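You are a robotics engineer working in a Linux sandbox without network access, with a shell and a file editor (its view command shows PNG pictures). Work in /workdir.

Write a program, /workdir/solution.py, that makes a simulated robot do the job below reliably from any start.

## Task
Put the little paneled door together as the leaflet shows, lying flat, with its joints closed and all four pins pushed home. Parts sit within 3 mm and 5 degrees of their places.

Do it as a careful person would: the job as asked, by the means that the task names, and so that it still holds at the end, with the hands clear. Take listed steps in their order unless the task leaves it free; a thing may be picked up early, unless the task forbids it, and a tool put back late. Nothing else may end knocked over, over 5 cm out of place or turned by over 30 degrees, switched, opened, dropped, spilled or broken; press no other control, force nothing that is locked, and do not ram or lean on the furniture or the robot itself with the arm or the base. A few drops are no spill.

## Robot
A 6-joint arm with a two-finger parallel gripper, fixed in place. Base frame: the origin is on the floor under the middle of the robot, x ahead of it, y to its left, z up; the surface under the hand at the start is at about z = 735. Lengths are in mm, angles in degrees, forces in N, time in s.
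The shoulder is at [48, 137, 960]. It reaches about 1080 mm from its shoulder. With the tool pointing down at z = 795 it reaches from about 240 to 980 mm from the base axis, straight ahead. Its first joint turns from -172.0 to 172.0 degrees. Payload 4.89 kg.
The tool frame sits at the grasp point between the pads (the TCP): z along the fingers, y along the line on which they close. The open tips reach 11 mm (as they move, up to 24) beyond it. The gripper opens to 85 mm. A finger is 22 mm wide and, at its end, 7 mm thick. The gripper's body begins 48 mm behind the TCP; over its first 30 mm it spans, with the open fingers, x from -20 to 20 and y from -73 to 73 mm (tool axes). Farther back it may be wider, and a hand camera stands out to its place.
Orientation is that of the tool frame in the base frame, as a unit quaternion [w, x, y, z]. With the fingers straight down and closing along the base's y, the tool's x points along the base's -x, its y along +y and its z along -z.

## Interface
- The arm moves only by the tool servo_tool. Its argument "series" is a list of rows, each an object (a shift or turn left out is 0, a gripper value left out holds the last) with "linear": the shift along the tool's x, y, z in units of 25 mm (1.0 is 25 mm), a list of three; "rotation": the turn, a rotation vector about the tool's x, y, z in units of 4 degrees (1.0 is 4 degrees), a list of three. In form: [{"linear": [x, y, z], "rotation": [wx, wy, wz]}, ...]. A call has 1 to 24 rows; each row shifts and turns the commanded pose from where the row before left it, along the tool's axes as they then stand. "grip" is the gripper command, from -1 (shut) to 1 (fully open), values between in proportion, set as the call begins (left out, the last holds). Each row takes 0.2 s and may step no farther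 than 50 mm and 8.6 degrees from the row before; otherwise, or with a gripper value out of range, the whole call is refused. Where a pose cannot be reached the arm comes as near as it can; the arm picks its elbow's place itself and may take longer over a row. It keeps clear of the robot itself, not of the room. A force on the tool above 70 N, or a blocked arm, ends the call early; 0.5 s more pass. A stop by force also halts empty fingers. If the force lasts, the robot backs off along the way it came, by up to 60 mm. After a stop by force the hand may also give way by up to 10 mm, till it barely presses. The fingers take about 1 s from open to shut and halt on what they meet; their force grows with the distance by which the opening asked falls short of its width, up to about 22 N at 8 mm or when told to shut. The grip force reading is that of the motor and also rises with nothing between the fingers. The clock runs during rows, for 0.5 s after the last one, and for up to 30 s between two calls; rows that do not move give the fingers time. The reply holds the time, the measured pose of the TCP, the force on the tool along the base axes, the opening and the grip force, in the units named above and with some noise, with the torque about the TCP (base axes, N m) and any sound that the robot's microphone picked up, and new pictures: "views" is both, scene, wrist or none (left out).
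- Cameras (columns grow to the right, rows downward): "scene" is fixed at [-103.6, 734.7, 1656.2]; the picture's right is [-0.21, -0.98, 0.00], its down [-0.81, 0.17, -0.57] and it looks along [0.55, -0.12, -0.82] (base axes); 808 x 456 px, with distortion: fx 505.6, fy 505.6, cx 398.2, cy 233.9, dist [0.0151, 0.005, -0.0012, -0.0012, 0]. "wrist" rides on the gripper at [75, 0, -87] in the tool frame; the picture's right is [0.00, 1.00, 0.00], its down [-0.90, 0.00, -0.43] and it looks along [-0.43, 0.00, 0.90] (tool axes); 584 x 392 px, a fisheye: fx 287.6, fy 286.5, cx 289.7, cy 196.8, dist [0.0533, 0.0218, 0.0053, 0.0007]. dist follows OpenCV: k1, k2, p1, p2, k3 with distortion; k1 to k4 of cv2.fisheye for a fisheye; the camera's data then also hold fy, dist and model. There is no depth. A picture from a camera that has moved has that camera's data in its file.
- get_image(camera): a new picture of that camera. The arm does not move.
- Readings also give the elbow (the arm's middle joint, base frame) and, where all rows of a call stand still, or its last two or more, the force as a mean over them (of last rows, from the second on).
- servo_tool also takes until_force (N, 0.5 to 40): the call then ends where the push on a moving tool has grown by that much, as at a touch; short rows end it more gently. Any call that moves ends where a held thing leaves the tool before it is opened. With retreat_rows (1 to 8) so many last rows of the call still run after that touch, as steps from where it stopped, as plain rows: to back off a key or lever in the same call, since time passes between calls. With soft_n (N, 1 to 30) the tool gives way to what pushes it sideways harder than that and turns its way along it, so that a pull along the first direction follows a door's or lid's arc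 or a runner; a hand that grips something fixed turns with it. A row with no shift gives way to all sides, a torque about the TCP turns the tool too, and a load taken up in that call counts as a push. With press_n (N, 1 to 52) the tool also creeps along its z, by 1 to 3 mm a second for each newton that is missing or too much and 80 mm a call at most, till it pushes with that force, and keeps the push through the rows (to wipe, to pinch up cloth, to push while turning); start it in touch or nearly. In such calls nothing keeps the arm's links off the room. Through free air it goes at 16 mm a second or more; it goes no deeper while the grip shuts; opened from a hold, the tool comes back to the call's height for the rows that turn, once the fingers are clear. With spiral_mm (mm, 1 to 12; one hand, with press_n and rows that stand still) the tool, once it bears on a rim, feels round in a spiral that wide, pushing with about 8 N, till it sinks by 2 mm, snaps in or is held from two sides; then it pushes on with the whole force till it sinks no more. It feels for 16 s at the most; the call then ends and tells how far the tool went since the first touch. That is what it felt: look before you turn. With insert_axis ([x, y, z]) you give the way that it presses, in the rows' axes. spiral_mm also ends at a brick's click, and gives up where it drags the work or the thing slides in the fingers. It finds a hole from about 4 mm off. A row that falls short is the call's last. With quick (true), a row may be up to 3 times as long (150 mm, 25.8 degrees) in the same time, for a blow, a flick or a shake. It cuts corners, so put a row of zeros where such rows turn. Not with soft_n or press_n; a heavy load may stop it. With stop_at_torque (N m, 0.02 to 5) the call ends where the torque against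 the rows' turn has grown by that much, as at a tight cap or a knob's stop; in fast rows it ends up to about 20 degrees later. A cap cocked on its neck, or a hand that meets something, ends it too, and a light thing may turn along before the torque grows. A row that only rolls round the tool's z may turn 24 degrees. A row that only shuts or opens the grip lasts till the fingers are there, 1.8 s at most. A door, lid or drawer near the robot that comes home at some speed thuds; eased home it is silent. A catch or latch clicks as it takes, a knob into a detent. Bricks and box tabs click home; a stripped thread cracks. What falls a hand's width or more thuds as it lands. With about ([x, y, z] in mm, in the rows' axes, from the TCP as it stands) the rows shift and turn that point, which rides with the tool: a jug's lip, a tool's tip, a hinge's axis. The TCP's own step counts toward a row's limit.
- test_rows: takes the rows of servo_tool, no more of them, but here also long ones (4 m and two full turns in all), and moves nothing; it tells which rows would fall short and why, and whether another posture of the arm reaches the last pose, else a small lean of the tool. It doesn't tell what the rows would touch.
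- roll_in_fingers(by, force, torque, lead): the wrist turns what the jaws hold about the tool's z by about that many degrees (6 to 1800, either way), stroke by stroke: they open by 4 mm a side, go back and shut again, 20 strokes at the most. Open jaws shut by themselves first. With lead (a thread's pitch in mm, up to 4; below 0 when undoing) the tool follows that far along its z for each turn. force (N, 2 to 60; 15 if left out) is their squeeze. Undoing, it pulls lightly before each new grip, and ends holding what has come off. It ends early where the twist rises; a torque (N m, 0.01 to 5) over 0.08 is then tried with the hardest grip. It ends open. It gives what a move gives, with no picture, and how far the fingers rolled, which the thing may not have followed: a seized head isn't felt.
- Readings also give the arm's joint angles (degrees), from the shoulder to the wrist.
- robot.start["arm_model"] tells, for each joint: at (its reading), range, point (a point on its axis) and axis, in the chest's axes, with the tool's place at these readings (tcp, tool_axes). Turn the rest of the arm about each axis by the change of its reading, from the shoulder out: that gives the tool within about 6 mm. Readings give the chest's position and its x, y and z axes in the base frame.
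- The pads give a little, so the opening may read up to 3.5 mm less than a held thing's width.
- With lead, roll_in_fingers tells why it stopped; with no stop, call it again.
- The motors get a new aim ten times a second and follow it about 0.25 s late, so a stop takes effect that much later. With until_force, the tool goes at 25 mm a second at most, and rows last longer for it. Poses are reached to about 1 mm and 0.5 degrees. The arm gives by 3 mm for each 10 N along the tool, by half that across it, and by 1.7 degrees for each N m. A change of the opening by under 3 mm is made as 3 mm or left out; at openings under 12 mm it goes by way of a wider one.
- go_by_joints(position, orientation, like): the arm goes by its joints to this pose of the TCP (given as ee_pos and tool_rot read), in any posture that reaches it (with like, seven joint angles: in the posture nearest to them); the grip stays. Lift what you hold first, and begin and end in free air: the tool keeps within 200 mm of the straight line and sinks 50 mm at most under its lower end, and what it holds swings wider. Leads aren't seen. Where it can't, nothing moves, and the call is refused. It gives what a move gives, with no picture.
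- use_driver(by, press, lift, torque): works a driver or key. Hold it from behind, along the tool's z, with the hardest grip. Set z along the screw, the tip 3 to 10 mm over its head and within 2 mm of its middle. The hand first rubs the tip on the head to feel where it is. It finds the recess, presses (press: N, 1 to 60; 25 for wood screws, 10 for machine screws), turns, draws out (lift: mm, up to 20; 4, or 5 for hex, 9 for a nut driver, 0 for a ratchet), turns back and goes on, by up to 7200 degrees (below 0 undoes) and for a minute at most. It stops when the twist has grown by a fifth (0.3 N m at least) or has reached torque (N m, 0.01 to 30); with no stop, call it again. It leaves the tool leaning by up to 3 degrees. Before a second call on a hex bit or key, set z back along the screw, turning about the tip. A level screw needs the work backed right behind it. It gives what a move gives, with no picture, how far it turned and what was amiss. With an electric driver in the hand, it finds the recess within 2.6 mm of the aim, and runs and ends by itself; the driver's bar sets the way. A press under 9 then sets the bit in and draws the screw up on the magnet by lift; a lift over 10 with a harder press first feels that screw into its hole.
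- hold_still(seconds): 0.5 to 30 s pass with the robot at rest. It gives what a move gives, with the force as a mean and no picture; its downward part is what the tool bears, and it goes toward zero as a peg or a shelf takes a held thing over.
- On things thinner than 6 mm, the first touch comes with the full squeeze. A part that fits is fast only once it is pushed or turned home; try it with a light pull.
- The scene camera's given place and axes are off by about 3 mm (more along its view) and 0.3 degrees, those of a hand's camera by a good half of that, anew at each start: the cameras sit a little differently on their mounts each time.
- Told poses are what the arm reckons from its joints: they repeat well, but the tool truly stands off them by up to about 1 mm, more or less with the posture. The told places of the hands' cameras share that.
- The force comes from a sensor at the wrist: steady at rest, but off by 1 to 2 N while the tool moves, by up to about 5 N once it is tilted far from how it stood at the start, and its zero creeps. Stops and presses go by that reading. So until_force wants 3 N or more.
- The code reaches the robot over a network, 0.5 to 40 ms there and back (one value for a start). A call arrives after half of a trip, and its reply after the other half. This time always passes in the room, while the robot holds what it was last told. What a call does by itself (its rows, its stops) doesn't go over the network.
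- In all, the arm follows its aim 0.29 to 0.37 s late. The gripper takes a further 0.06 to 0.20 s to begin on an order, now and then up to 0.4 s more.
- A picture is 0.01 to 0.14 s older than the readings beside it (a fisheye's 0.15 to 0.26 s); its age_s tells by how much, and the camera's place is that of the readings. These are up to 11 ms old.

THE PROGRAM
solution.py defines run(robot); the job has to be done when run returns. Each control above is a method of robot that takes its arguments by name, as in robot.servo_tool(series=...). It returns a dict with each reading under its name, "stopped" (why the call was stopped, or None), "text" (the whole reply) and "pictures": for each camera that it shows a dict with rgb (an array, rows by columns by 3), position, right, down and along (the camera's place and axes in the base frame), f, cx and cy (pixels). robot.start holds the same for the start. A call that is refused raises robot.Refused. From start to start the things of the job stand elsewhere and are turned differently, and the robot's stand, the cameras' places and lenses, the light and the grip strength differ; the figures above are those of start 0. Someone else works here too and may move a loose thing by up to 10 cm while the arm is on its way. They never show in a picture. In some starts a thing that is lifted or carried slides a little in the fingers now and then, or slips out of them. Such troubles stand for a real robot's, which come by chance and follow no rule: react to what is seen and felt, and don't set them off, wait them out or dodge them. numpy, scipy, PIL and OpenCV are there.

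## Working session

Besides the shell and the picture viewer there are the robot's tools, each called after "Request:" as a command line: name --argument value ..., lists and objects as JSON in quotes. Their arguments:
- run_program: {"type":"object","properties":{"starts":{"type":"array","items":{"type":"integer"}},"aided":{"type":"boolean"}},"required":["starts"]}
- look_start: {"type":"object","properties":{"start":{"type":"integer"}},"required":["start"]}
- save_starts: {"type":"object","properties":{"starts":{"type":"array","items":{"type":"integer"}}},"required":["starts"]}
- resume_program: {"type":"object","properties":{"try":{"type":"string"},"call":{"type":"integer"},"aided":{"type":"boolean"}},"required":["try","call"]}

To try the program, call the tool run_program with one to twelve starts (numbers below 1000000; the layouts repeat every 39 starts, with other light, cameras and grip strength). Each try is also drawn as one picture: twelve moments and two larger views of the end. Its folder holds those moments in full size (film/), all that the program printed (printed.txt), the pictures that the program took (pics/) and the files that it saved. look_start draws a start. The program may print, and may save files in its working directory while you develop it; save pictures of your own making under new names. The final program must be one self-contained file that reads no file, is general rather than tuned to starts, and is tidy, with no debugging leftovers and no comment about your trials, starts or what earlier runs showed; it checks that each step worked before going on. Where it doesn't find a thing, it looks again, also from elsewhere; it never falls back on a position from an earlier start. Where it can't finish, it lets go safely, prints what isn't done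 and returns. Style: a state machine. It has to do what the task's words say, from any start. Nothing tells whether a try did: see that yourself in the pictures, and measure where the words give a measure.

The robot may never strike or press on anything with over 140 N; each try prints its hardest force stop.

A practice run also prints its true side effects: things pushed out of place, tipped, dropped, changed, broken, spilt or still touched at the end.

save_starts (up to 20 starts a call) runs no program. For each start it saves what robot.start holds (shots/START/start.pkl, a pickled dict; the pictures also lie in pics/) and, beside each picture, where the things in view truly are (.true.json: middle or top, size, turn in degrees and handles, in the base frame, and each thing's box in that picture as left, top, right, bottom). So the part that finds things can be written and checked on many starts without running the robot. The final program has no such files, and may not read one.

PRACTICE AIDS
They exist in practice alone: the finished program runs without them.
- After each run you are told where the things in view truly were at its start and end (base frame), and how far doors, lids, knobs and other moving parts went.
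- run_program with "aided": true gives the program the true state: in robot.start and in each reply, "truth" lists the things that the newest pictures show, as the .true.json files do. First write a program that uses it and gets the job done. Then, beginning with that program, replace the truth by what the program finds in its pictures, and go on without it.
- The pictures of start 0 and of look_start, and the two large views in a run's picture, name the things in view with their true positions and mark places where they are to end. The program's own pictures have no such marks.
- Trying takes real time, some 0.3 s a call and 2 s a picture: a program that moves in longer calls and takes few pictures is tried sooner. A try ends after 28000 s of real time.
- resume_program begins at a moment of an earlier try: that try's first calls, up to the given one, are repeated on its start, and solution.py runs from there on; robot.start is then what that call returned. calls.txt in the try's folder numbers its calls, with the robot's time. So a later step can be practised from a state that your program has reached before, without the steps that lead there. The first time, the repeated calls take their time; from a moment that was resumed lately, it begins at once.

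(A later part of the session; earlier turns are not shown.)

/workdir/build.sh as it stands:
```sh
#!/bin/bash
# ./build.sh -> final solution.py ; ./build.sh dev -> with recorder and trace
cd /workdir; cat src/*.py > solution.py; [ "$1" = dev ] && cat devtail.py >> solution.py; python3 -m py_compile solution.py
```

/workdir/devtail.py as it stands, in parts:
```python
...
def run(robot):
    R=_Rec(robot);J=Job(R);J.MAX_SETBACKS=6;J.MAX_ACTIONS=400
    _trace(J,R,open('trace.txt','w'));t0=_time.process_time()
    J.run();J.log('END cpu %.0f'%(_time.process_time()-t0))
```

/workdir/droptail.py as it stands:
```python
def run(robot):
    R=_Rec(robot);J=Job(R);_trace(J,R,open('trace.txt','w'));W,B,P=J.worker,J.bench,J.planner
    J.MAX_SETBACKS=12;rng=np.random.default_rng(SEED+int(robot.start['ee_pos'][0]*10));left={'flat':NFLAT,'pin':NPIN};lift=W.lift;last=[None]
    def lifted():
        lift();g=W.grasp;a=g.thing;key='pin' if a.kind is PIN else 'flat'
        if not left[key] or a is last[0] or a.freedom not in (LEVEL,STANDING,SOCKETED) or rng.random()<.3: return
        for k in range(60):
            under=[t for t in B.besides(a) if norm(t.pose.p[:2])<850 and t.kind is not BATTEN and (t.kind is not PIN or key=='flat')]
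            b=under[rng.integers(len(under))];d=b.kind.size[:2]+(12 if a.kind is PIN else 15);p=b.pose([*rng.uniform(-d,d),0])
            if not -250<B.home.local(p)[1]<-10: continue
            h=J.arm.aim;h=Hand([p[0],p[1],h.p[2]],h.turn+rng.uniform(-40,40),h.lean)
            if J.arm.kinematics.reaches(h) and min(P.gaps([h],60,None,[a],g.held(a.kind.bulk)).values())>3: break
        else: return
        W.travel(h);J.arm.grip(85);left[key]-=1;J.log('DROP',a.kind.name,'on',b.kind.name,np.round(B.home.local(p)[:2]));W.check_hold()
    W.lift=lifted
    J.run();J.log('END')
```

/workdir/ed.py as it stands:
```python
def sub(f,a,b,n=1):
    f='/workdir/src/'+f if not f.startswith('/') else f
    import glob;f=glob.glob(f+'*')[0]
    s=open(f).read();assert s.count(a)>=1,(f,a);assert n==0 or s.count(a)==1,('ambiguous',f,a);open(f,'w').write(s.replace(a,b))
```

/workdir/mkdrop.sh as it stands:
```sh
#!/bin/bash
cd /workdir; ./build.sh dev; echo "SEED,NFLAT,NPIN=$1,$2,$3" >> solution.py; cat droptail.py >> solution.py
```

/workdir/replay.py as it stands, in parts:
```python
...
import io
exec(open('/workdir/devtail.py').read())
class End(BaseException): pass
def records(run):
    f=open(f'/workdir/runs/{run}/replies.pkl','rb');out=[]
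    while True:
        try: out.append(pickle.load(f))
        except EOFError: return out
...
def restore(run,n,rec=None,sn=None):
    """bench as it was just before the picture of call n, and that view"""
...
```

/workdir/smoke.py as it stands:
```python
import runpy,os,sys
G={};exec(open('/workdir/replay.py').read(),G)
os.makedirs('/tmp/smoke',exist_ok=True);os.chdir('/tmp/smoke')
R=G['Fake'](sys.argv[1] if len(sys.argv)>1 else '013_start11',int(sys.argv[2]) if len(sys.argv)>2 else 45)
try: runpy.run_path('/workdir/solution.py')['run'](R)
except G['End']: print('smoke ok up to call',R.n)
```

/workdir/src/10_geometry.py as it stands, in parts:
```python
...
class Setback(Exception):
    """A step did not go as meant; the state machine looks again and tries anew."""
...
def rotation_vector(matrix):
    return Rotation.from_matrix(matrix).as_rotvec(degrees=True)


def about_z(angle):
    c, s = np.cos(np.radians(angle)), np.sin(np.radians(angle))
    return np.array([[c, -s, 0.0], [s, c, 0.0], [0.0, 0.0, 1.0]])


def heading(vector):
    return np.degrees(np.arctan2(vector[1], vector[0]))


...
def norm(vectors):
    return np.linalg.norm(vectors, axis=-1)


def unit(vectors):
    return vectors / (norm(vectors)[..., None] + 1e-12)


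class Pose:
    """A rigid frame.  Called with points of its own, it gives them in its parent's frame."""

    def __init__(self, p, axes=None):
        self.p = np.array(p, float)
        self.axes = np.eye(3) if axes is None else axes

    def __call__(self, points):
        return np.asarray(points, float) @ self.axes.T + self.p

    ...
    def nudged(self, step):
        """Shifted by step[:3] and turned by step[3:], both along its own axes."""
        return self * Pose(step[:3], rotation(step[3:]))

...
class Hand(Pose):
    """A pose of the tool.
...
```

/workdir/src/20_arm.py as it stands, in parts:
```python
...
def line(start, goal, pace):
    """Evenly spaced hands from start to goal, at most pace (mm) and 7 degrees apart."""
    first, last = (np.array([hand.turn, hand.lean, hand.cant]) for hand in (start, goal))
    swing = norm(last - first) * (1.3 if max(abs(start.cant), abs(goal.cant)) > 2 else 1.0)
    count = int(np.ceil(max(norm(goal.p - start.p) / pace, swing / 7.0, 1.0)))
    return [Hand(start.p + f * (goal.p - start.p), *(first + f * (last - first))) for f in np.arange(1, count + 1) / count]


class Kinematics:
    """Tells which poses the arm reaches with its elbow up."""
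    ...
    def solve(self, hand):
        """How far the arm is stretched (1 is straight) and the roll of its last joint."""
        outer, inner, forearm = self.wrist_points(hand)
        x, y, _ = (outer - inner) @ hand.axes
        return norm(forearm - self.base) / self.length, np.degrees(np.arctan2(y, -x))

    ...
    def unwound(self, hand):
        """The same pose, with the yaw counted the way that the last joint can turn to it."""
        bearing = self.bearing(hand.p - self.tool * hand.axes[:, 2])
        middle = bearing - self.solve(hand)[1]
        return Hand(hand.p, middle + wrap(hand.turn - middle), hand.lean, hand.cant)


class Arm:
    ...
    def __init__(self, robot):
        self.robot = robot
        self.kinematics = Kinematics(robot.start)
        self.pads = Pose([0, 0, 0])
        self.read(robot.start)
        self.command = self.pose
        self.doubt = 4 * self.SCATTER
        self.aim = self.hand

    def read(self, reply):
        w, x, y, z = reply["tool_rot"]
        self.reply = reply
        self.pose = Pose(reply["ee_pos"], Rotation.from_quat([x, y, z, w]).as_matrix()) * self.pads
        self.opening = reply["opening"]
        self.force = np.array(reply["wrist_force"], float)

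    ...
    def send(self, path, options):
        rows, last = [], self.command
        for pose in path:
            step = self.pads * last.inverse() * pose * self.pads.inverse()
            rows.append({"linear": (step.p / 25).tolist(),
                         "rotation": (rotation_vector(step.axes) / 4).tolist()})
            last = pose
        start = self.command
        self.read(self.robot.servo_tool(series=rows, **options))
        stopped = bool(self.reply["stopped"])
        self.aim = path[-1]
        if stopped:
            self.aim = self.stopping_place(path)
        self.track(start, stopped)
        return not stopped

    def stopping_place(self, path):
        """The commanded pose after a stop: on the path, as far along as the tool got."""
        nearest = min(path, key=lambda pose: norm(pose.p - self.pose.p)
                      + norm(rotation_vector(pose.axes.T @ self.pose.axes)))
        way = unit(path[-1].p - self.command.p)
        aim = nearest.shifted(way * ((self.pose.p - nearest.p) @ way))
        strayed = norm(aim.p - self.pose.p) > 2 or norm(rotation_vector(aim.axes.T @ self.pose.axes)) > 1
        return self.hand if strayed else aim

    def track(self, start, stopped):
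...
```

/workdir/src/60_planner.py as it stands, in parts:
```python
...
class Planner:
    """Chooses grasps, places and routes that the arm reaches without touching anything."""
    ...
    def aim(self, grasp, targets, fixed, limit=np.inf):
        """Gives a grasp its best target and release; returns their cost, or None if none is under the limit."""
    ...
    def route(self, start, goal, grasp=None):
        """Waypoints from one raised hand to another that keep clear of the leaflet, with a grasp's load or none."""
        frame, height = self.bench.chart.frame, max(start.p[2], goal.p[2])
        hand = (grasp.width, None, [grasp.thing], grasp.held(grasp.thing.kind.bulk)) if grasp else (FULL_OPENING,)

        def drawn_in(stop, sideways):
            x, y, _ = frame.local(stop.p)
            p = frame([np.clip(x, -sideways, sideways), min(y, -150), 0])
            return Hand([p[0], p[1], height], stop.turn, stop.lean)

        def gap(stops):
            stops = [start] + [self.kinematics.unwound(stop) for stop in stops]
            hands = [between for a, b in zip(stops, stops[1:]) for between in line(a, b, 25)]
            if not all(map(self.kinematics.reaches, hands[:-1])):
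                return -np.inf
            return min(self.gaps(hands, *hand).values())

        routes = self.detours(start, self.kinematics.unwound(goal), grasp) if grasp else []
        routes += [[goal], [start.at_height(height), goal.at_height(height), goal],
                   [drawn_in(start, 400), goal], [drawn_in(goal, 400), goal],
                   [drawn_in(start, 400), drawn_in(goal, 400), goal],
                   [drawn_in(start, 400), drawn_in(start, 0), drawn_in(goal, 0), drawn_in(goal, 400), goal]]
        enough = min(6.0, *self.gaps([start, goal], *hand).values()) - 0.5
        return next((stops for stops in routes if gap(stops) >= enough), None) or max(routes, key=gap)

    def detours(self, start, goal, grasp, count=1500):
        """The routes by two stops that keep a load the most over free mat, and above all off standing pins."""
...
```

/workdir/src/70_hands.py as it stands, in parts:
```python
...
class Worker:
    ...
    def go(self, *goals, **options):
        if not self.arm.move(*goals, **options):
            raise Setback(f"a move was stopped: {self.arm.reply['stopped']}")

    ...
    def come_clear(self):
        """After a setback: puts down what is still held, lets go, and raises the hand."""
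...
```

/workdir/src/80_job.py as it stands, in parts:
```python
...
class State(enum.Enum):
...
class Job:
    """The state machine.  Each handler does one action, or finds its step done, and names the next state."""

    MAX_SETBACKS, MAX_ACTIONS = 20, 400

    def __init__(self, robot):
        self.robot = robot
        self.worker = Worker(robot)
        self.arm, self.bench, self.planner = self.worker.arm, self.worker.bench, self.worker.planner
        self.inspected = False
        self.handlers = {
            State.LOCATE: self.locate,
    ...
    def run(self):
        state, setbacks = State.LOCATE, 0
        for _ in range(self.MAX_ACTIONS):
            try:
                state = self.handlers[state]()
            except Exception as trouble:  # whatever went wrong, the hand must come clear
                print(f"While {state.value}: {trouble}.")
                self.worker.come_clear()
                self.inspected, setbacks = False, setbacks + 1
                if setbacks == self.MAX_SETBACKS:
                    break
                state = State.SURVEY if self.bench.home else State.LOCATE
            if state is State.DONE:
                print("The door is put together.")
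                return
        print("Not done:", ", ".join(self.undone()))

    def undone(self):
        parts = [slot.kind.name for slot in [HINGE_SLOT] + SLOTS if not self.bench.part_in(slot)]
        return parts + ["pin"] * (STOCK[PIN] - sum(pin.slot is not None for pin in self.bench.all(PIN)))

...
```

Request:
run_program --starts '[26,27,28,29,30,31,33,35,36,38]'

```text
start 26: the program ran to its end; ended at 728 s after 374 calls; force stops 0; side effects: none; picture: runs/026_start26/film.png
truly, at the start (base frame, mm): knob stile middle [351.0, 483.0, 756.0], turned -66.0 degrees; drilled end rail middle [373.0, 762.0, 746.0], turned -55.0 degrees; drilled end rail middle [502.0, 318.0, 746.0], turned 28.0 degrees; double-grooved rail middle [551.0, 518.0, 746.0], turned 47.0 degrees; raised panel middle [224.0, 875.0, 746.0], turned -62.0 degrees; raised panel middle [720.0, 428.0, 746.0], turned -53.0 degrees; walnut pin middle [480.0, 661.0, 751.0], turned 103.0 degrees; walnut pin middle [143.0, 789.0, 751.0], turned 102.0 degrees; walnut pin middle [437.0, 583.0, 751.0], turned -32.0 degrees; walnut pin middle [412.0, 678.0, 751.0], turned -44.0 degrees; pin holder middle [233.0, 710.0, 750.0], turned -51.0 degrees
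truly, at the end (base frame, mm): knob stile middle [442.0, 600.0, 756.0], turned 129.0 degrees; drilled end rail middle [437.0, 712.0, 746.0], turned -51.0 degrees; drilled end rail middle [549.0, 571.0, 746.0], turned 129.0 degrees; double-grooved rail middle [493.0, 641.0, 746.0], turned 129.0 degrees; raised panel middle [466.0, 676.0, 746.0], turned -52.0 degrees; raised panel middle [521.0, 605.0, 746.0], turned -51.0 degrees; walnut pin middle [483.0, 749.0, 753.0], turned 104.0 degrees; walnut pin middle [502.0, 533.0, 753.0], turned 66.0 degrees; walnut pin middle [596.0, 608.0, 753.0], turned -43.0 degrees; walnut pin middle [390.0, 674.0, 753.0], turned -61.0 degrees; hinge stile middle [544.0, 682.0, 746.0], turned -51.0 degrees; pin holder middle [232.0, 710.0, 750.0], turned -52.0 degrees; leaflet middle [672.0, 843.0, 868.0], turned -51.0 degrees
truly, parts that move: brown mailer right inner wall turns from 90 (shut) to 0 (open) degrees: -0 at the start, -0 to -0 on the way, -0 at the end; brown mailer right wall top turns from 90 (shut) to 0 (open) degrees: -0 at the start, -0 to -0 on the way, -0 at the end; brown mailer right outer wall turns from 90 (shut) to 0 (open) degrees: -0 at the start, -0 to -0 on the way, -0 at the end; brown mailer right front ear turns from 90 (shut) to 0 (open) degrees: -0 at the start, -0 to -0 on the way, -0 at the end; brown mailer right back ear turns from 90 (shut) to 0 (open) degrees: 0 at the start, 0 to 0 on the way, 0 at the end; brown mailer right lid wing turns from 90 (shut) to 0 (open) degrees: 0 at the start, 0 to 0 on the way, 0 at the end
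While fitting the three rails: the end rail is not in the fingers.
While sliding in the two panels: a move was stopped: stopped in row 12: the held thing left the tool; the commanded pose is now the measured one.
The door is put together.

start 27: the program ran to its end; ended at 613 s after 330 calls; force stops 0; side effects: none; picture: runs/026_start27/film.png
truly, at the start (base frame, mm): knob stile middle [512.0, 530.0, 756.0], turned 57.0 degrees; drilled end rail middle [438.0, 723.0, 746.0], turned 68.0 degrees; drilled end rail middle [768.0, 460.0, 746.0], turned -50.0 degrees; double-grooved rail middle [686.0, 495.0, 746.0], turned 141.0 degrees; raised panel middle [300.0, 928.0, 746.0], turned 117.0 degrees; raised panel middle [564.0, 390.0, 746.0], turned -160.0 degrees; walnut pin middle [547.0, 661.0, 751.0], turned -91.0 degrees; walnut pin middle [248.0, 865.0, 751.0], turned -75.0 degrees; walnut pin middle [198.0, 815.0, 751.0], turned 2.0 degrees; walnut pin middle [452.0, 581.0, 751.0], turned -131.0 degrees; turned spacer middle [688.0, 258.0, 755.0], turned -51.0 degrees
truly, at the end (base frame, mm): knob stile middle [477.0, 636.0, 756.0], turned 129.0 degrees; drilled end rail middle [472.0, 747.0, 746.0], turned -51.0 degrees; drilled end rail middle [584.0, 606.0, 746.0], turned 129.0 degrees; double-grooved rail middle [528.0, 677.0, 746.0], turned 129.0 degrees; raised panel middle [500.0, 711.0, 746.0], turned 129.0 degrees; raised panel middle [556.0, 642.0, 746.0], turned 128.0 degrees; walnut pin middle [631.0, 643.0, 753.0], turned -89.0 degrees; walnut pin middle [518.0, 785.0, 753.0], turned -110.0 degrees; walnut pin middle [537.0, 568.0, 753.0], turned -34.0 degrees; walnut pin middle [424.0, 709.0, 753.0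], turned -129.0 degrees; hinge stile middle [579.0, 717.0, 746.0], turned -51.0 degrees; pin holder middle [268.0, 745.0, 750.0], turned -51.0 degrees; leaflet middle [724.0, 864.0, 868.0], turned -51.0 degrees
truly, parts that move: brown mailer right inner wall turns from 90 (shut) to 0 (open) degrees: -0 at the start, -0 to -0 on the way, -0 at the end; brown mailer right wall top turns from 90 (shut) to 0 (open) degrees: -0 at the start, -0 to -0 on the way, -0 at the end; brown mailer right outer wall turns from 90 (shut) to 0 (open) degrees: -0 at the start, -0 to -0 on the way, -0 at the end; brown mailer right back ear turns from 90 (shut) to 0 (open) degrees: 0 at the start, 0 to 0 on the way, 0 at the end
While fitting the three rails: the knob stile is not in the fingers.
The door is put together.

start 28: the program ran to its end; ended at 532 s after 290 calls; force stops 0; side effects: none; picture: runs/026_start28/film.png
truly, at the start (base frame, mm): knob stile middle [334.0, 544.0, 756.0], turned 103.0 degrees; drilled end rail middle [371.0, 763.0, 746.0], turned 136.0 degrees; drilled end rail middle [635.0, 393.0, 746.0], turned 106.0 degrees; double-grooved rail middle [550.0, 452.0, 746.0], turned -42.0 degrees; raised panel middle [331.0, 921.0, 746.0], turned -133.0 degrees; raised panel middle [415.0, 379.0, 746.0], turned -31.0 degrees; walnut pin middle [536.0, 518.0, 751.0], turned 130.0 degrees; walnut pin middle [128.0, 736.0, 751.0], turned 94.0 degrees; walnut pin middle [150.0, 619.0, 751.0], turned -154.0 degrees; walnut pin middle [257.0, 897.0, 751.0], turned 151.0 degrees; pin holder middle [197.0, 675.0, 750.0], turned -51.0 degrees; hinge stile middle [507.0, 646.0, 746.0], turned -51.0 degrees
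truly, at the end (base frame, mm): knob stile middle [407.0, 564.0, 756.0], turned 129.0 degrees; drilled end rail middle [402.0, 676.0, 746.0], turned -52.0 degrees; drilled end rail middle [514.0, 535.0, 746.0], turned 129.0 degrees; double-grooved rail middle [458.0, 605.0, 746.0], turned -52.0 degrees; raised panel middle [430.0, 641.0, 746.0], turned -51.0 degrees; raised panel middle [486.0, 571.0, 746.0], turned -51.0 degrees; walnut pin middle [561.0, 572.0, 753.0], turned 136.0 degrees; walnut pin middle [467.0, 497.0, 753.0], turned 58.0 degrees; walnut pin middle [354.0, 637.0, 753.0], turned 170.0 degrees; walnut pin middle [449.0, 713.0, 753.0], turned 114.0 degrees; hinge stile middle [509.0, 646.0, 746.0], turned -51.0 degrees; pin holder middle [198.0, 675.0, 750.0], turned -52.0 degrees; leaflet middle [626.0, 809.0, 868.0], turned -51.0 degrees
truly, parts that move: brown mailer right inner wall turns from 90 (shut) to 0 (open) degrees: -0 at the start, -0 to -0 on the way, -0 at the end; brown mailer right wall top turns from 90 (shut) to 0 (open) degrees: -0 at the start, -0 to -0 on the way, -0 at the end; brown mailer right outer wall turns from 90 (shut) to 0 (open) degrees: -0 at the start, -0 to -0 on the way, -0 at the end; brown mailer right back ear turns from 90 (shut) to 0 (open) degrees: 0 at the start, 0 to 0 on the way, 0 at the end; brown mailer right front ear turns from 90 (shut) to 0 (open) degrees: -0 at the start, -0 to -0 on the way, -0 at the end
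The door is put together.

start 29: the program ran to its end; ended at 601 s after 311 calls; force stops 0; side effects: none; picture: runs/026_start29/film.png
truly, at the start (base frame, mm): knob stile middle [546.0, 231.0, 756.0], turned -43.0 degrees; drilled end rail middle [227.0, 704.0, 746.0], turned 135.0 degrees; drilled end rail middle [430.0, 452.0, 746.0], turned -99.0 degrees; double-grooved rail middle [666.0, 434.0, 746.0], turned -48.0 degrees; raised panel middle [396.0, 826.0, 746.0], turned 115.0 degrees; raised panel middle [699.0, 313.0, 746.0], turned 155.0 degrees; walnut pin middle [256.0, 512.0, 751.0], turned -129.0 degrees; walnut pin middle [344.0, 662.0, 751.0], turned 152.0 degrees; walnut pin middle [442.0, 561.0, 751.0], turned 70.0 degrees; walnut pin middle [464.0, 600.0, 751.0], turned -95.0 degrees; pin holder middle [268.0, 604.0, 750.0], turned -51.0 degrees
truly, at the end (base frame, mm): knob stile middle [477.0, 494.0, 756.0], turned 128.0 degrees; drilled end rail middle [472.0, 606.0, 746.0], turned -51.0 degrees; drilled end rail middle [584.0, 465.0, 746.0], turned 129.0 degrees; double-grooved rail middle [528.0, 535.0, 746.0], turned -51.0 degrees; raised panel middle [501.0, 571.0, 746.0], turned 129.0 degrees; raised panel middle [556.0, 501.0, 746.0], turned 129.0 degrees; walnut pin middle [425.0, 568.0, 753.0], turned -151.0 degrees; walnut pin middle [631.0, 503.0, 753.0], turned 130.0 degrees; walnut pin middle [519.0, 643.0, 753.0], turned 72.0 degrees; walnut pin middle [537.0, 427.0, 753.0], turned -94.0 degrees; hinge stile middle [578.0, 576.0, 746.0], turned -51.0 degrees; pin holder middle [268.0, 604.0, 750.0], turned -51.0 degrees; leaflet middle [754.0, 677.0, 868.0], turned -49.0 degrees
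truly, parts that move: brown mailer right inner wall turns from 90 (shut) to 0 (open) degrees: -0 at the start, -0 to -0 on the way, -0 at the end; brown mailer right wall top turns from 90 (shut) to 0 (open) degrees: -0 at the start, -0 to -0 on the way, -0 at the end; brown mailer right outer wall turns from 90 (shut) to 0 (open) degrees: -0 at the start, -0 to -0 on the way, -0 at the end; brown mailer right lid wing turns from 90 (shut) to 0 (open) degrees: 0 at the start, 0 to 0 on the way, 0 at the end
While sliding in the two panels: a move was stopped: stopped in row 4: the force on the tool changed by as much as was asked; the commanded pose now lies on the row's line, as far along as the tool got.
The door is put together.

start 30: the program ran to its end; ended at 569 s after 296 calls; force stops 0; side effects: none; picture: runs/026_start30/film.png
truly, at the start (base frame, mm): knob stile middle [723.0, 385.0, 756.0], turned 47.0 degrees; drilled end rail middle [482.0, 664.0, 746.0], turned -55.0 degrees; drilled end rail middle [805.0, 306.0, 746.0], turned -129.0 degrees; double-grooved rail middle [699.0, 232.0, 746.0], turned 122.0 degrees; raised panel middle [500.0, 825.0, 746.0], turned -54.0 degrees; raised panel middle [562.0, 460.0, 746.0], turned 76.0 degrees; walnut pin middle [399.0, 513.0, 751.0], turned -9.0 degrees; walnut pin middle [299.0, 724.0, 751.0], turned 125.0 degrees; walnut pin middle [416.0, 747.0, 751.0], turned 10.0 degrees; walnut pin middle [452.0, 712.0, 751.0], turned 126.0 degrees; pin holder middle [339.0, 604.0, 750.0], turned -51.0 degrees
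truly, at the end (base frame, mm): knob stile middle [548.0, 495.0, 756.0], turned 128.0 degrees; drilled end rail middle [543.0, 605.0, 746.0], turned -51.0 degrees; drilled end rail middle [655.0, 465.0, 746.0], turned 128.0 degrees; double-grooved rail middle [599.0, 535.0, 746.0], turned 128.0 degrees; raised panel middle [572.0, 570.0, 746.0], turned -52.0 degrees; raised panel middle [628.0, 500.0, 746.0], turned 128.0 degrees; walnut pin middle [702.0, 502.0, 753.0], turned -15.0 degrees; walnut pin middle [608.0, 427.0, 753.0], turned 104.0 degrees; walnut pin middle [496.0, 568.0, 753.0], turned -12.0 degrees; walnut pin middle [590.0, 643.0, 753.0], turned 119.0 degrees; hinge stile middle [650.0, 575.0, 746.0], turned -52.0 degrees; pin holder middle [339.0, 604.0, 750.0], turned -51.0 degrees; leaflet middle [829.0, 639.0, 868.0], turned -50.0 degrees
truly, parts that move: brown mailer right inner wall turns from 90 (shut) to 0 (open) degrees: -0 at the start, -0 to -0 on the way, -0 at the end; brown mailer right wall top turns from 90 (shut) to 0 (open) degrees: -0 at the start, -0 to -0 on the way, -0 at the end; brown mailer right lid wing turns from 90 (shut) to 0 (open) degrees: 0 at the start, 0 to 0 on the way, 0 at the end; brown mailer right back ear turns from 90 (shut) to 0 (open) degrees: 0 at the start, 0 to 0 on the way, 0 at the end; brown mailer right outer wall turns from 90 (shut) to 0 (open) degrees: -0 at the start, -0 to -0 on the way, -0 at the end
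While sliding in the two panels: the panel is not in the fingers.
The door is put together.

start 31: the program crashed; ended at 362 s after 195 calls; force stops 0; side effects: none; picture: runs/026_start31/film.png
truly, at the start (base frame, mm): knob stile middle [411.0, 613.0, 756.0], turned -49.0 degrees; drilled end rail middle [361.0, 804.0, 746.0], turned 28.0 degrees; drilled end rail middle [709.0, 394.0, 746.0], turned -59.0 degrees; double-grooved rail middle [558.0, 429.0, 746.0], turned -26.0 degrees; raised panel middle [372.0, 957.0, 746.0], turned -48.0 degrees; raised panel middle [404.0, 453.0, 746.0], turned -112.0 degrees; walnut pin middle [254.0, 862.0, 751.0], turned -32.0 degrees; walnut pin middle [207.0, 661.0, 751.0], turned 61.0 degrees; walnut pin middle [293.0, 607.0, 751.0], turned 103.0 degrees; walnut pin middle [155.0, 786.0, 751.0], turned -123.0 degrees; pin holder middle [233.0, 710.0, 750.0], turned -51.0 degrees; hinge stile middle [542.0, 682.0, 746.0], turned -51.0 degrees
truly, at the end (base frame, mm): knob stile middle [630.0, 447.0, 756.0], turned -112.0 degrees; drilled end rail middle [436.0, 712.0, 746.0], turned -52.0 degrees; drilled end rail middle [548.0, 571.0, 746.0], turned 128.0 degrees; double-grooved rail middle [492.0, 641.0, 746.0], turned -52.0 degrees; raised panel middle [372.0, 957.0, 746.0], turned -48.0 degrees; raised panel middle [522.0, 607.0, 746.0], turned -51.0 degrees; walnut pin middle [484.0, 748.0, 753.0], turned -68.0 degrees; walnut pin middle [207.0, 661.0, 751.0], turned 61.0 degrees; walnut pin middle [596.0, 608.0, 753.0], turned 82.0 degrees; walnut pin middle [155.0, 786.0, 751.0], turned -123.0 degrees; oak sample middle [198.0, 1059.0, 743.0], turned -45.0 degrees; cherry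 sample middle [147.0, 962.0, 743.0], turned -54.0 degrees; pin holder middle [233.0, 710.0, 750.0], turned -51.0 degrees; hinge stile middle [544.0, 682.0, 746.0], turned -51.0 degrees; brown mailer right inner wall middle [54.0, 1010.0, 736.0], turned to -0.0 degrees (shut 90.0, open 0.0); brown mailer right lid wing middle [127.0, 1167.0, 736.0], turned to 0.0 degrees (shut 90.0, open 0.0)
truly, parts that move: brown mailer right inner wall turns from 90 (shut) to 0 (open) degrees: -0 at the start, -0 to -0 on the way, -0 at the end; brown mailer right wall top turns from 90 (shut) to 0 (open) degrees: -0 at the start, -0 to -0 on the way, -0 at the end; brown mailer right outer wall turns from 90 (shut) to 0 (open) degrees: -0 at the start, -0 to -0 on the way, -0 at the end; brown mailer right lid wing turns from 90 (shut) to 0 (open) degrees: 0 at the start, 0 to 0 on the way, 0 at the end
 return all(self.send(path[i:i + self.MAX_ROWS], options)
               ~~~~~~~~~^^^^^^^^^^^^^^^^^^^^^^^^^^^^^^^^^^^^
  File "solution.py", line 306, in send
    self.read(self.robot.servo_tool(series=rows, **options))
              ~~~~~~~~~~~~~~~~~~~~~^^^^^^^^^^^^^^^^^^^^^^^^
  File "solution.py", line 2176, in call
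    s.n+=1;rep=getattr(s.r,name)(**kw);_pickle.dump((name,kw,s.strip(rep)),s.f);s.f.flush()
               ~~~~~~~~~~~~~~~~~^^^^^^
           ~~~~~~~~~~~~^^
Refused: row 1 steps farther than a row can; nothing moved

During handling of the above exception, another exception occurred:

Traceback (most recent call last):
  File "solution.py", line 2235, in run
    J.run();J.log('END cpu %.0f'%(_time.process_time()-t0))
    ~~~~~^^
  File "solution.py", line 1929, in run
    self.worker.come_clear()
    ~~~~~~~~~~~~~~~~~~~~~~^^
  File "solution.py", line 2198, in g
    r=f(*a,**k)
  File "solution.py", line 1871, in come_clear
    self.arm.move(self.arm.aim.backed(low / np.cos(np.radians(min(abs(self.arm.aim.lean), 45)))))
    ~~~~~~~~~~~~~^^^^^^^^^^^^^^^^^^^^^^^^^^^^^^^^^^^^^^^^^^^^^^^^^^^^^^^^^^^^^^^^^^^^^^^^^^^^^^^^
  File "solution.py", line 2198, in g
    r=f(*a,**k)
  File "solution.py", line 295, in move
    return all(self.send(path[i:i + self.MAX_ROWS], options)
  File "solution.py", line 295, in <genexpr>
    return all(self.send(path[i:i + self.MAX_ROWS], options)
               ~~~~~~~~~^^^^^^^^^^^^^^^^^^^^^^^^^^^^^^^^^^^^
  File "solution.py", line 306, in send
    self.read(self.robot.servo_tool(series=rows, **options))
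              ~~~~~~~~~~~~~~~~~~~~~^^^^^^^^^^^^^^^^^^^^^^^^
  File "solution.py", line 2176, in call
    s.n+=1;rep=getattr(s.r,name)(**kw);_pickle.dump((name,kw,s.strip(rep)),s.f);s.f.flush()
               ~~~~~~~~~~~~~~~~~^^^^^^
Refused: row 1 steps farther than a row can; nothing moved

start 33: the program ran to its end; ended at 768 s after 393 calls; force stops 0; side effects: none; picture: runs/026_start33/film.png
truly, at the start (base frame, mm): knob stile middle [374.0, 449.0, 756.0], turned 7.0 degrees; drilled end rail middle [344.0, 687.0, 746.0], turned -53.0 degrees; drilled end rail middle [475.0, 273.0, 746.0], turned 162.0 degrees; double-grooved rail middle [666.0, 369.0, 746.0], turned -155.0 degrees; raised panel middle [332.0, 864.0, 746.0], turned -109.0 degrees; raised panel middle [609.0, 231.0, 746.0], turned -7.0 degrees; walnut pin middle [184.0, 711.0, 751.0], turned 173.0 degrees; walnut pin middle [143.0, 655.0, 751.0], turned -164.0 degrees; walnut pin middle [237.0, 710.0, 751.0], turned 51.0 degrees; walnut pin middle [285.0, 585.0, 751.0], turned 149.0 degrees; turned spacer middle [617.0, 116.0, 755.0], turned -51.0 degrees; large drill bushing middle [702.0, 159.0, 757.0], turned -51.0 degrees; medium drill bushing middle [723.0, 203.0, 757.0], turned -51.0 degrees; turned spacer middle [650.0, 50.0, 755.0], turned -51.0 degrees; small drill bushing middle [728.0, 126.0, 757.0], turned -51.0 degrees; small drill bushing middle [749.0, 170.0, 757.0], turned -52.0 degrees
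truly, at the end (base frame, mm): knob stile middle [405.0, 495.0, 756.0], turned 129.0 degrees; drilled end rail middle [400.0, 606.0, 746.0], turned -52.0 degrees; drilled end rail middle [513.0, 465.0, 746.0], turned 128.0 degrees; double-grooved rail middle [457.0, 536.0, 746.0], turned -52.0 degrees; raised panel middle [430.0, 571.0, 746.0], turned -52.0 degrees; raised panel middle [485.0, 502.0, 746.0], turned -51.0 degrees; walnut pin middle [448.0, 643.0, 753.0], turned 137.0 degrees; walnut pin middle [465.0, 428.0, 753.0], turned -130.0 degrees; walnut pin middle [560.0, 503.0, 753.0], turned 28.0 degrees; walnut pin middle [353.0, 568.0, 753.0], turned 138.0 degrees; hinge stile middle [508.0, 576.0, 746.0], turned -52.0 degrees; pin holder middle [198.0, 603.0, 750.0], turned -51.0 degrees; leaflet middle [648.0, 707.0, 868.0], turned -47.0 degrees
truly, parts that move: brown mailer right inner wall turns from 90 (shut) to 0 (open) degrees: -0 at the start, -0 to -0 on the way, -0 at the end; brown mailer right wall top turns from 90 (shut) to 0 (open) degrees: -0 at the start, -0 to -0 on the way, -0 at the end; brown mailer right outer wall turns from 90 (shut) to 0 (open) degrees: -0 at the start, -0 to -0 on the way, -0 at the end; brown mailer right front ear turns from 90 (shut) to 0 (open) degrees: -0 at the start, -0 to -0 on the way, -0 at the end; brown mailer right back ear turns from 90 (shut) to 0 (open) degrees: 0 at the start, 0 to 0 on the way, 0 at the end
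While fitting the three rails: the middle rail is not in the fingers.
While fitting the three rails: a move was stopped: stopped in row 19: the held thing left the tool; the commanded pose is now the measured one.
While pinning the knob side: a move was stopped: stopped in row 15: the held thing left the tool; the commanded pose is now the measured one.
While pinning the knob side: the pin is not in the fingers.
The door is put together.

start 35: the program ran to its end; ended at 764 s after 387 calls; force stops 0; side effects: none; picture: runs/026_start35/film.png
truly, at the start (base frame, mm): knob stile middle [271.0, 459.0, 756.0], turned 132.0 degrees; drilled end rail middle [299.0, 609.0, 746.0], turned 155.0 degrees; drilled end rail middle [498.0, 251.0, 746.0], turned -82.0 degrees; double-grooved rail middle [606.0, 395.0, 746.0], turned -136.0 degrees; raised panel middle [326.0, 847.0, 746.0], turned 169.0 degrees; raised panel middle [401.0, 515.0, 746.0], turned -132.0 degrees; walnut pin middle [384.0, 439.0, 751.0], turned 108.0 degrees; walnut pin middle [233.0, 779.0, 751.0], turned 16.0 degrees; walnut pin middle [83.0, 659.0, 751.0], turned -134.0 degrees; walnut pin middle [221.0, 689.0, 751.0], turned 12.0 degrees; pin holder middle [162.0, 639.0, 750.0], turned -51.0 degrees; hinge stile middle [472.0, 611.0, 746.0], turned -51.0 degrees; cherry sample middle [77.0, 891.0, 743.0], turned -54.0 degrees
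truly, at the end (base frame, mm): knob stile middle [372.0, 529.0, 756.0], turned 129.0 degrees; drilled end rail middle [367.0, 640.0, 746.0], turned -51.0 degrees; drilled end rail middle [479.0, 499.0, 746.0], turned 129.0 degrees; double-grooved rail middle [423.0, 569.0, 746.0], turned -51.0 degrees; raised panel middle [395.0, 605.0, 746.0], turned 129.0 degrees; raised panel middle [452.0, 534.0, 746.0], turned -51.0 degrees; walnut pin middle [315.0, 657.0, 742.0], turned -150.0 degrees; walnut pin middle [414.0, 677.0, 753.0], turned -20.0 degrees; walnut pin middle [83.0, 659.0, 751.0], turned -134.0 degrees; walnut pin middle [526.0, 536.0, 753.0], turned -9.0 degrees; hinge stile middle [474.0, 610.0, 746.0], turned -51.0 degrees; pin holder middle [162.0, 639.0, 750.0], turned -51.0 degrees; leaflet middle [632.0, 715.0, 868.0], turned -46.0 degrees; cherry sample middle [77.0, 891.0, 743.0], turned -54.0 degrees; oak sample middle [127.0, 988.0, 743.0], turned -45.0 degrees
truly, parts that move: brown mailer right inner wall turns from 90 (shut) to 0 (open) degrees: -0 at the start, -0 to -0 on the way, -0 at the end; brown mailer right wall top turns from 90 (shut) to 0 (open) degrees: -0 at the start, -0 to -0 on the way, -0 at the end; brown mailer right outer wall turns from 90 (shut) to 0 (open) degrees: -0 at the start, -0 to -0 on the way, -0 at the end; brown mailer right lid wing turns from 90 (shut) to 0 (open) degrees: 0 at the start, 0 to 0 on the way, 0 at the end
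While fitting the three rails: a move was stopped: stopped in row 4: the held thing left the tool; the commanded pose is now the measured one.
While fitting the three rails: the middle rail is not in the fingers.
While sliding in the two panels: a move was stopped: stopped in row 4: the held thing left the tool; the commanded pose is now the measured one.
While sliding in the two panels: a move was stopped: stopped in row 4: the held thing left the tool; the commanded pose is now the measured one.
While fitting the knob stile: a move was stopped: stopped in row 5: the held thing left the tool; the commanded pose is now the measured one.
While pinning the knob side: a move was stopped: stopped in row 15: the held thing left the tool; the commanded pose is now the measured one.
Not done: pin, pin

start 36: the program ran to its end; ended at 563 s after 304 calls; force stops 0; side effects: none; picture: runs/026_start36/film.png
truly, at the start (base frame, mm): knob stile middle [380.0, 413.0, 756.0], turned 116.0 degrees; drilled end rail middle [431.0, 697.0, 746.0], turned -67.0 degrees; drilled end rail middle [728.0, 313.0, 746.0], turned 33.0 degrees; double-grooved rail middle [589.0, 364.0, 746.0], turned -39.0 degrees; raised panel middle [280.0, 750.0, 746.0], turned 139.0 degrees; raised panel middle [528.0, 455.0, 746.0], turned 72.0 degrees; walnut pin middle [176.0, 653.0, 751.0], turned 20.0 degrees; walnut pin middle [485.0, 873.0, 751.0], turned -2.0 degrees; walnut pin middle [450.0, 573.0, 751.0], turned -159.0 degrees; walnut pin middle [223.0, 661.0, 751.0], turned -96.0 degrees; turned spacer middle [688.0, 116.0, 755.0], turned -51.0 degrees; hinge stile middle [578.0, 576.0, 746.0], turned -51.0 degrees; large drill bushing middle [772.0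, 159.0, 757.0], turned -51.0 degrees; medium drill bushing middle [794.0, 203.0, 757.0], turned -51.0 degrees; pin holder middle [268.0, 604.0, 750.0], turned -51.0 degrees
truly, at the end (base frame, mm): knob stile middle [477.0, 495.0, 756.0], turned 129.0 degrees; drilled end rail middle [472.0, 605.0, 746.0], turned -52.0 degrees; drilled end rail middle [584.0, 465.0, 746.0], turned 129.0 degrees; double-grooved rail middle [528.0, 535.0, 746.0], turned -52.0 degrees; raised panel middle [500.0, 570.0, 746.0], turned 128.0 degrees; raised panel middle [557.0, 500.0, 746.0], turned 128.0 degrees; walnut pin middle [536.0, 427.0, 753.0], turned -15.0 degrees; walnut pin middle [631.0, 502.0, 753.0], turned -9.0 degrees; walnut pin middle [519.0, 642.0, 753.0], turned -156.0 degrees; walnut pin middle [424.0, 568.0, 753.0], turned -148.0 degrees; hinge stile middle [579.0, 575.0, 746.0], turned -51.0 degrees; pin holder middle [268.0, 604.0, 750.0], turned -51.0 degrees; leaflet middle [715.0, 722.0, 868.0], turned -53.0 degrees
truly, parts that move: brown mailer right inner wall turns from 90 (shut) to 0 (open) degrees: -0 at the start, -0 to -0 on the way, -0 at the end; brown mailer right wall top turns from 90 (shut) to 0 (open) degrees: -0 at the start, -0 to -0 on the way, -0 at the end; brown mailer right front ear turns from 90 (shut) to 0 (open) degrees: -0 at the start, -0 to -0 on the way, -0 at the end; brown mailer right lid wing turns from 90 (shut) to 0 (open) degrees: 0 at the start, 0 to 0 on the way, 0 at the end; brown mailer right outer wall turns from 90 (shut) to 0 (open) degrees: -0 at the start, -0 to -0 on the way, -0 at the end; brown mailer right back ear turns from 90 (shut) to 0 (open) degrees: 0 at the start, 0 to 0 on the way, 0 at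 the end
The door is put together.

start 38: the program ran to its end; ended at 635 s after 323 calls; force stops 0; side effects: none; picture: runs/026_start38/film.png
truly, at the start (base frame, mm): knob stile middle [434.0, 287.0, 756.0], turned -39.0 degrees; drilled end rail middle [310.0, 604.0, 746.0], turned 46.0 degrees; drilled end rail middle [620.0, 273.0, 746.0], turned 170.0 degrees; double-grooved rail middle [585.0, 420.0, 746.0], turned -48.0 degrees; raised panel middle [299.0, 727.0, 746.0], turned 34.0 degrees; raised panel middle [431.0, 442.0, 746.0], turned 8.0 degrees; walnut pin middle [391.0, 611.0, 751.0], turned 75.0 degrees; walnut pin middle [267.0, 544.0, 751.0], turned 112.0 degrees; walnut pin middle [197.0, 740.0, 751.0], turned 44.0 degrees; walnut pin middle [169.0, 708.0, 751.0], turned -49.0 degrees; turned spacer middle [617.0, 116.0, 755.0], turned -51.0 degrees; large drill bushing middle [702.0, 159.0, 757.0], turned -51.0 degrees; small drill bushing middle [728.0, 126.0, 757.0], turned -51.0 degrees; turned spacer middle [650.0, 51.0, 755.0], turned -51.0 degrees; medium drill bushing middle [723.0, 203.0, 757.0], turned -51.0 degrees; small drill bushing middle [749.0, 170.0, 757.0], turned -51.0 degrees
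truly, at the end (base frame, mm): knob stile middle [407.0, 494.0, 756.0], turned 129.0 degrees; drilled end rail middle [402.0, 605.0, 746.0], turned -51.0 degrees; drilled end rail middle [514.0, 464.0, 746.0], turned 129.0 degrees; double-grooved rail middle [458.0, 535.0, 746.0], turned -51.0 degrees; raised panel middle [430.0, 571.0, 746.0], turned -51.0 degrees; raised panel middle [487.0, 500.0, 746.0], turned -51.0 degrees; walnut pin middle [355.0, 567.0, 753.0], turned 78.0 degrees; walnut pin middle [561.0, 502.0, 753.0], turned 91.0 degrees; walnut pin middle [449.0, 643.0, 753.0], turned 6.0 degrees; walnut pin middle [467.0, 426.0, 753.0], turned -85.0 degrees; hinge stile middle [508.0, 575.0, 746.0], turned -51.0 degrees; pin holder middle [198.0, 603.0, 750.0], turned -51.0 degrees; leaflet middle [652.0, 646.0, 868.0], turned -47.0 degrees
truly, parts that move: brown mailer right inner wall turns from 90 (shut) to 0 (open) degrees: -0 at the start, -0 to -0 on the way, -0 at the end; brown mailer right wall top turns from 90 (shut) to 0 (open) degrees: -0 at the start, -0 to -0 on the way, -0 at the end; brown mailer right front ear turns from 90 (shut) to 0 (open) degrees: -0 at the start, -0 to -0 on the way, -0 at the end; brown mailer right back ear turns from 90 (shut) to 0 (open) degrees: 0 at the start, 0 to 0 on the way, 0 at the end; brown mailer right lid wing turns from 90 (shut) to 0 (open) degrees: 0 at the start, 0 to 0 on the way, 0 at the end; brown mailer right outer wall turns from 90 (shut) to 0 (open) degrees: -0 at the start, -0 to -0 on the way, -0 at the end
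While sliding in the two panels: the panel is not in the fingers.
The door is put together.
```

```bash
cd /workdir && export OMP_NUM_THREADS=1 OPENBLAS_NUM_THREADS=1 && tail -12 runs/026_start31/trace.txt | cut -c1-200; head -5 runs/026_start31/printed.txt | cut -c1-300; python3 - <<'E'
exec(open('replay.py').read())
rec=records('026_start31')
for n in range(len(rec)-4,len(rec)):
    nm,kw,r=rec[n];print(n,len(kw['series']),r['ee_pos'],r['joint angles'],r['stopped'],r['text'][:300] if n>len(rec)-3 else '')
E
grep -B8 -A3 "SETBACK" runs/026_start29/trace.txt | cut -c1-200
```

```text
175  331s     move ok miss [-0.2 -0.1 -0.3] F [0. 0. 0.] op80.0
176  333s     grip 60.1 22N
177  334s     move ok miss [ 0.4  0.4 -0.2] F [1. 0. 0.] op60.1
178  336s     move ok miss [ 0.  -0.4 -0.3] F [-1. -1. -0.] op60.1
182  341s   look panel(45.2,-141.2,90.1d) L1.00
182  341s PUSH panel(45.2,-141.2,90.1d) L1.00 lean8 d76.5 op19.999999999999993
185  346s     move ok miss [ 0.1 -0.1  0.5] F [-0. -0.  0.] op19.9
186  350s     move ok miss [-0.1 -0.  -0.1] F [ 0. -4.  0.] op19.9
190  355s   look panel(45.3,-63.3,90.0d) L1.00 SET
190  355s CARRY panel(-321.6,37.2,93.4d) L- turn93 lean32 op80 cost9 -> (-44,-196)
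192  360s   look panel(-321.8,36.8,93.5d) L1.00
194  362s SETBACK Refused: row 1 steps farther than a row can; nothing moved @ ['send', 'call', 'call', '_answer']
While sliding in the two panels: row 1 steps farther than a row can; nothing moved.
Traceback (most recent call last):
  File "solution.py", line 1926, in run
    state = self.handlers[state]()
  File "solution.py", line 1916, in <lambda>
190 1 [560.7, 621.0, 863.3] [39.4, 61.6, 0.0, 34.2, 77.0, 83.4, 18.5] None 
191 18 [363.5, 915.9, 864.8] [62.2, 67.1, 0.0, 32.7, 119.1, 84.0, 163.3] None 
192 1 [363.6, 916.0, 864.3] [62.2, 67.2, 0.0, 32.6, 119.0, 84.0, 163.3] None time_s: 360.5
ee_pos: [363.6, 916.0, 864.3]
tool_rot: [-0.113, 0.755, 0.632, 0.134]
wrist_force: [-0.6, 0.0, -0.7]
mean force: [-0.44, -0.04, -0.88]
ft_torque: [0.04, -0.06, -0.02]
opening: 85.3
gripper_force: 0.1
joint angles: [62.2, 67.2, 0.0, 32.6, 119.0, 84.0, 163.3]
elbow: [237.2, 350.0, 1125.1
193 22 [358.0, 915.9, 858.7] [62.0, 79.1, 0.0, 5.6, 94.9, 82.2, 142.1] None time_s: 362.0
ee_pos: [358.0, 915.9, 858.7]
tool_rot: [-0.085, 0.635, 0.764, 0.073]
wrist_force: [0.0, 0.2, -0.6]
ft_torque: [-0.02, 0.01, 0.0]
opening: 85.3
gripper_force: 0.0
joint angles: [62.0, 79.1, 0.0, 5.6, 94.9, 82.2, 142.1]
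elbow: [250.1, 371.9, 1040.9]
out of reach, approached as far as th
150  309s     move ok miss [0.3 0.1 0.4] F [-1. -0.  1.] op13.6
154  314s   look pin(-90.3,-4.7,z0.9,t0) L1.00
154  314s PRESS pin(-90.3,-4.7,z0.9,t0) L1.00
156  317s     grip 0.0 30N
158  321s     move STOP stopped in row 8: the force on the tool  miss [0.1 0.1 6.5] F [-0.  0.  2.] op0.0
160  323s CARRY panel(280.4,-69.0,116.3d) L- turn116 lean0 op80 cost1 -> (45,-196)
162  327s   look panel(280.3,-68.3,116.4d) L1.00
164  331s     move STOP stopped in row 4: the force on the tool  miss [ 0.2 -0.2 12.8] F [-0.  0.  2.] op80.5
164  331s SETBACK a move was stopped: stopped in row 4: the force on the tool changed by as much as was asked; the commanded pose now lies on the row's line, as far along as the tool got @ ['carry', '
179  359s   GONE panel(280.3,-68.3,116.4d) L0.04
179  359s SURVEY mount [ 0.92  1.96  1.14 -0.07  0.1  -0.13] pads -0.39
179  359s       batten(-0.0,32.7,0.0d) L1.00 
```

```bash
cd /workdir && export OMP_NUM_THREADS=1 OPENBLAS_NUM_THREADS=1 && python3 - <<'E'
exec(open('replay.py').read())
rec=records('026_start31');K=Kinematics(rec[0])
nm,kw,r=rec[193];print(r['text'][280:]);print(np.round([x['linear']+x['rotation'] for x in kw['series']],2)[::3])
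w,x,y,z=rec[192][2]['tool_rot'];P=Pose(rec[192][2]['ee_pos'],Rotation.from_quat([x,y,z,w]).as_matrix())
for row in kw['series']:
    P=P.nudged(np.r_[np.array(row['linear'])*25,np.array(row['rotation'])*4]);print(P.p,np.round(K.solve(P),3))
E
```

```text
roached as far as the arm can: row 4 (row 4: joint 3 at its end (1 is at the shoulder); short by 2.0 mm and 6.0 degrees)
joints allow a turn about the tool's z of: [30.0, -310.0]
chest position: [-0.1, -0.0, 959.9]
chest axes: [[1.0, 0.0, 0.0], [0.0, 1.0, 0.0], [0.0, 0.0, 1.0]]
[[-0.03 -0.07  0.07  0.52 -0.61 -1.54]
 [ 0.01 -0.05  0.05  0.33 -0.59 -1.58]
 [ 0.03 -0.04  0.05  0.13 -0.59 -1.61]
 [ 0.05 -0.03  0.05 -0.07 -0.59 -1.61]
 [ 0.06 -0.01  0.04 -0.27 -0.59 -1.59]
 [ 0.07  0.01  0.03 -0.46 -0.59 -1.55]
 [ 0.06  0.03  0.03 -0.65 -0.59 -1.48]
 [ 0.05  0.04  0.03 -0.83 -0.59 -1.39]]
[361.86 916.23 862.46] [  0.97 156.61]
[360.42 916.44 861.2 ] [  0.99 149.97]
[358.99 916.66 859.95] [  1.  143.4]
[357.57 916.88 858.7 ] [  1.01 136.94]
[356.16 917.1  857.44] [  1.02 130.62]
[354.77 917.32 856.19] [  1.04 124.46]
[353.39 917.56 854.94] [  1.05 118.44]
[352.02 917.8  853.68] [  1.05 112.54]
[350.66 918.05 852.43] [  1.06 106.73]
[349.3  918.31 851.18] [  1.06 100.97]
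[347.96 918.58 849.92] [ 1.06 95.21]
[346.62 918.86 848.67] [ 1.06 89.41]
[345.29 919.15 847.42] [ 1.05 83.5 ]
[343.96 919.45 846.16] [ 1.05 77.45]
[342.63 919.77 844.91] [ 1.04 71.22]
[341.3  920.11 843.66] [ 1.02 64.8 ]
[339.98 920.45 842.4 ] [ 1.01 58.16]
[338.65 920.81 841.15] [ 0.99 51.35]
[337.31 921.18 839.9 ] [ 0.98 44.39]
[335.98 921.56 838.64] [ 0.96 37.37]
[334.63 921.96 837.39] [ 0.94 30.37]
[333.28 922.36 836.14] [ 0.93 23.48]
```

```bash
cd /workdir && export OMP_NUM_THREADS=1 OPENBLAS_NUM_THREADS=1 && python3 - <<'E'
exec(open('ed.py').read())
sub('10','''class Pose:
''','''def angle_between(first, second):
    return norm(rotation_vector(first.axes.T @ second.axes))


class Pose:
''')
sub('20','''        stopped = bool(self.reply["stopped"])
        self.aim = path[-1]
        if stopped:
            self.aim = self.stopping_place(path)
        self.track(start, stopped)
        return not stopped
''','''        fell_short = norm(path[-1].p - self.pose.p) > 12 or angle_between(path[-1], self.pose) > 3
        self.hindrance = self.reply["stopped"] or fell_short and "the arm fell short"
        self.aim = self.stopping_place(path) if self.hindrance else path[-1]
        self.track(start, self.hindrance)
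        return not self.hindrance
''')
sub('20','''        nearest = min(path, key=lambda pose: norm(pose.p - self.pose.p)
                      + norm(rotation_vector(pose.axes.T @ self.pose.axes)))''','''        nearest = min(path, key=lambda pose: norm(pose.p - self.pose.p) + angle_between(pose, self.pose))''')
sub('20',"norm(rotation_vector(aim.axes.T @ self.pose.axes)) > 1","angle_between(aim, self.pose) > 1")
sub('20','''        self.pads = Pose([0, 0, 0])
        self.read(robot.start)''','''        self.pads = Pose([0, 0, 0])
        self.hindrance = None
        self.read(robot.start)''')
sub('70','''raise Setback(f"a move was stopped: {self.arm.reply['stopped']}")''','''raise Setback(f"a move ended early ({self.arm.hindrance})")''')
sub('60','''        def gap(stops):''','''        def pulled(stop, distance, share):
            p = stop.p + distance * unit((self.kinematics.base - stop.p) * [1, 1, 0])
            return Hand([p[0], p[1], height], start.turn + share * (goal.turn - start.turn),
                        start.lean + share * (goal.lean - start.lean))

        def gap(stops):''')
sub('60','''        frame, height = self.bench.chart.frame, max(start.p[2], goal.p[2])
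''','''        frame, height, goal = self.bench.chart.frame, max(start.p[2], goal.p[2]), self.kinematics.unwound(goal)
''')
sub('60',"self.detours(start, self.kinematics.unwound(goal), grasp)","self.detours(start, goal, grasp)")
sub('60','''        enough = min(''','''        routes += [[pulled(start, distance, share), pulled(goal, distance, 1 - share), goal]
                   for distance in (90, 180, 280) for share in (0.05, 0.3)]
        enough = min(''')
sub('80','''    MAX_SETBACKS, MAX_ACTIONS = 20, 400''','''    PATIENCE, MAX_ACTIONS = 10, 400''')
sub('80','''        state, setbacks = State.LOCATE, 0
''','''        """Runs until the door is done, or until PATIENCE setbacks have come with no progress between them."""
        state, setbacks, least_left = State.LOCATE, 0, np.inf
''')
sub('80','''                self.worker.come_clear()
                self.inspected, setbacks = False, setbacks + 1
                if setbacks == self.MAX_SETBACKS:
                    break
                state = State.SURVEY if self.bench.home else State.LOCATE
''','''                self.worker.come_clear()
                self.inspected, setbacks = False, setbacks + 1
                if setbacks == self.PATIENCE:
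                    break
                state = State.SURVEY if self.bench.home else State.LOCATE
            if len(self.undone()) < least_left:
                setbacks, least_left = 0, len(self.undone())
''')
s=open('devtail.py').read().replace("J.MAX_SETBACKS=6;J.MAX_ACTIONS=400","J.PATIENCE=6");open('devtail.py','w').write(s)
s=open('droptail.py').read().replace("J.MAX_SETBACKS=12","J.PATIENCE=6");open('droptail.py','w').write(s)
E
cat > f9.py <<'E'
exec(open('replay.py').read())
run='026_start31';rec=records(run);B,V=restore(run,192,rec);K=Kinematics(rec[0]);P=Planner(B,K)
def ashand(p):
    axes=p.axes;yaw=heading(axes[:,1])-90;x,_,z=about_z(yaw)[:,0]@axes;return K.unwound(Hand(p.p,yaw,heading([-x,z])))
start=ashand(V.tool);Q=V.tool
for row in rec[193][1]['series']: Q=Q.nudged(np.r_[np.array(row['linear'])*25,np.array(row['rotation'])*4])
goal=ashand(Q);R=P.route(start,goal);print([(h.p,round(h.turn),round(h.lean)) for h in [start]+R])
S=[start]+[K.unwound(h) for h in R];print(np.round([K.solve(h) for a,b in zip(S,S[1:]) for h in line(a,b,35)],3).T)
E
python3 f9.py; grep -l "out of reach" runs/*/replies.pkl | head -20
```

```text
[(array([364.62, 915.82, 864.3 ]), -100, -20), (array([336.21, 830.42, 864.3 ]), -93, -18), (array([308.63, 835.92, 864.3 ]), 35, 29), (array([334.3 , 922.18, 836.14]), 42, 32)]
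[[  0.93   0.9    0.86   0.88   0.89   0.91   0.92   0.93   0.94   0.95   0.95   0.96   0.96   0.95   0.95   0.94   0.93   0.92   0.91   0.89   0.87   0.85   0.84   0.87   0.9    0.93]
 [160.43 157.6  154.73 148.15 141.66 135.31 129.11 123.08 117.19 111.42 105.74 100.11  94.48  88.8   83.02  77.1   70.99  64.68  58.16  51.44  44.57  37.61  30.65  28.21  25.79  23.39]]
runs/026_start31/replies.pkl
```

```bash
cd /workdir && export OMP_NUM_THREADS=1 OPENBLAS_NUM_THREADS=1 && python3 - <<'E'
exec(open('ed.py').read())
sub('80','''                self.worker.come_clear()
                self.inspected, setbacks''','''                with contextlib.suppress(self.robot.Refused):
                    self.worker.come_clear()
                self.inspected, setbacks''')
E
./build.sh dev;  python3 smoke.py 026_start28 30 | tail -1
```

```text
smoke ok up to call 30
```

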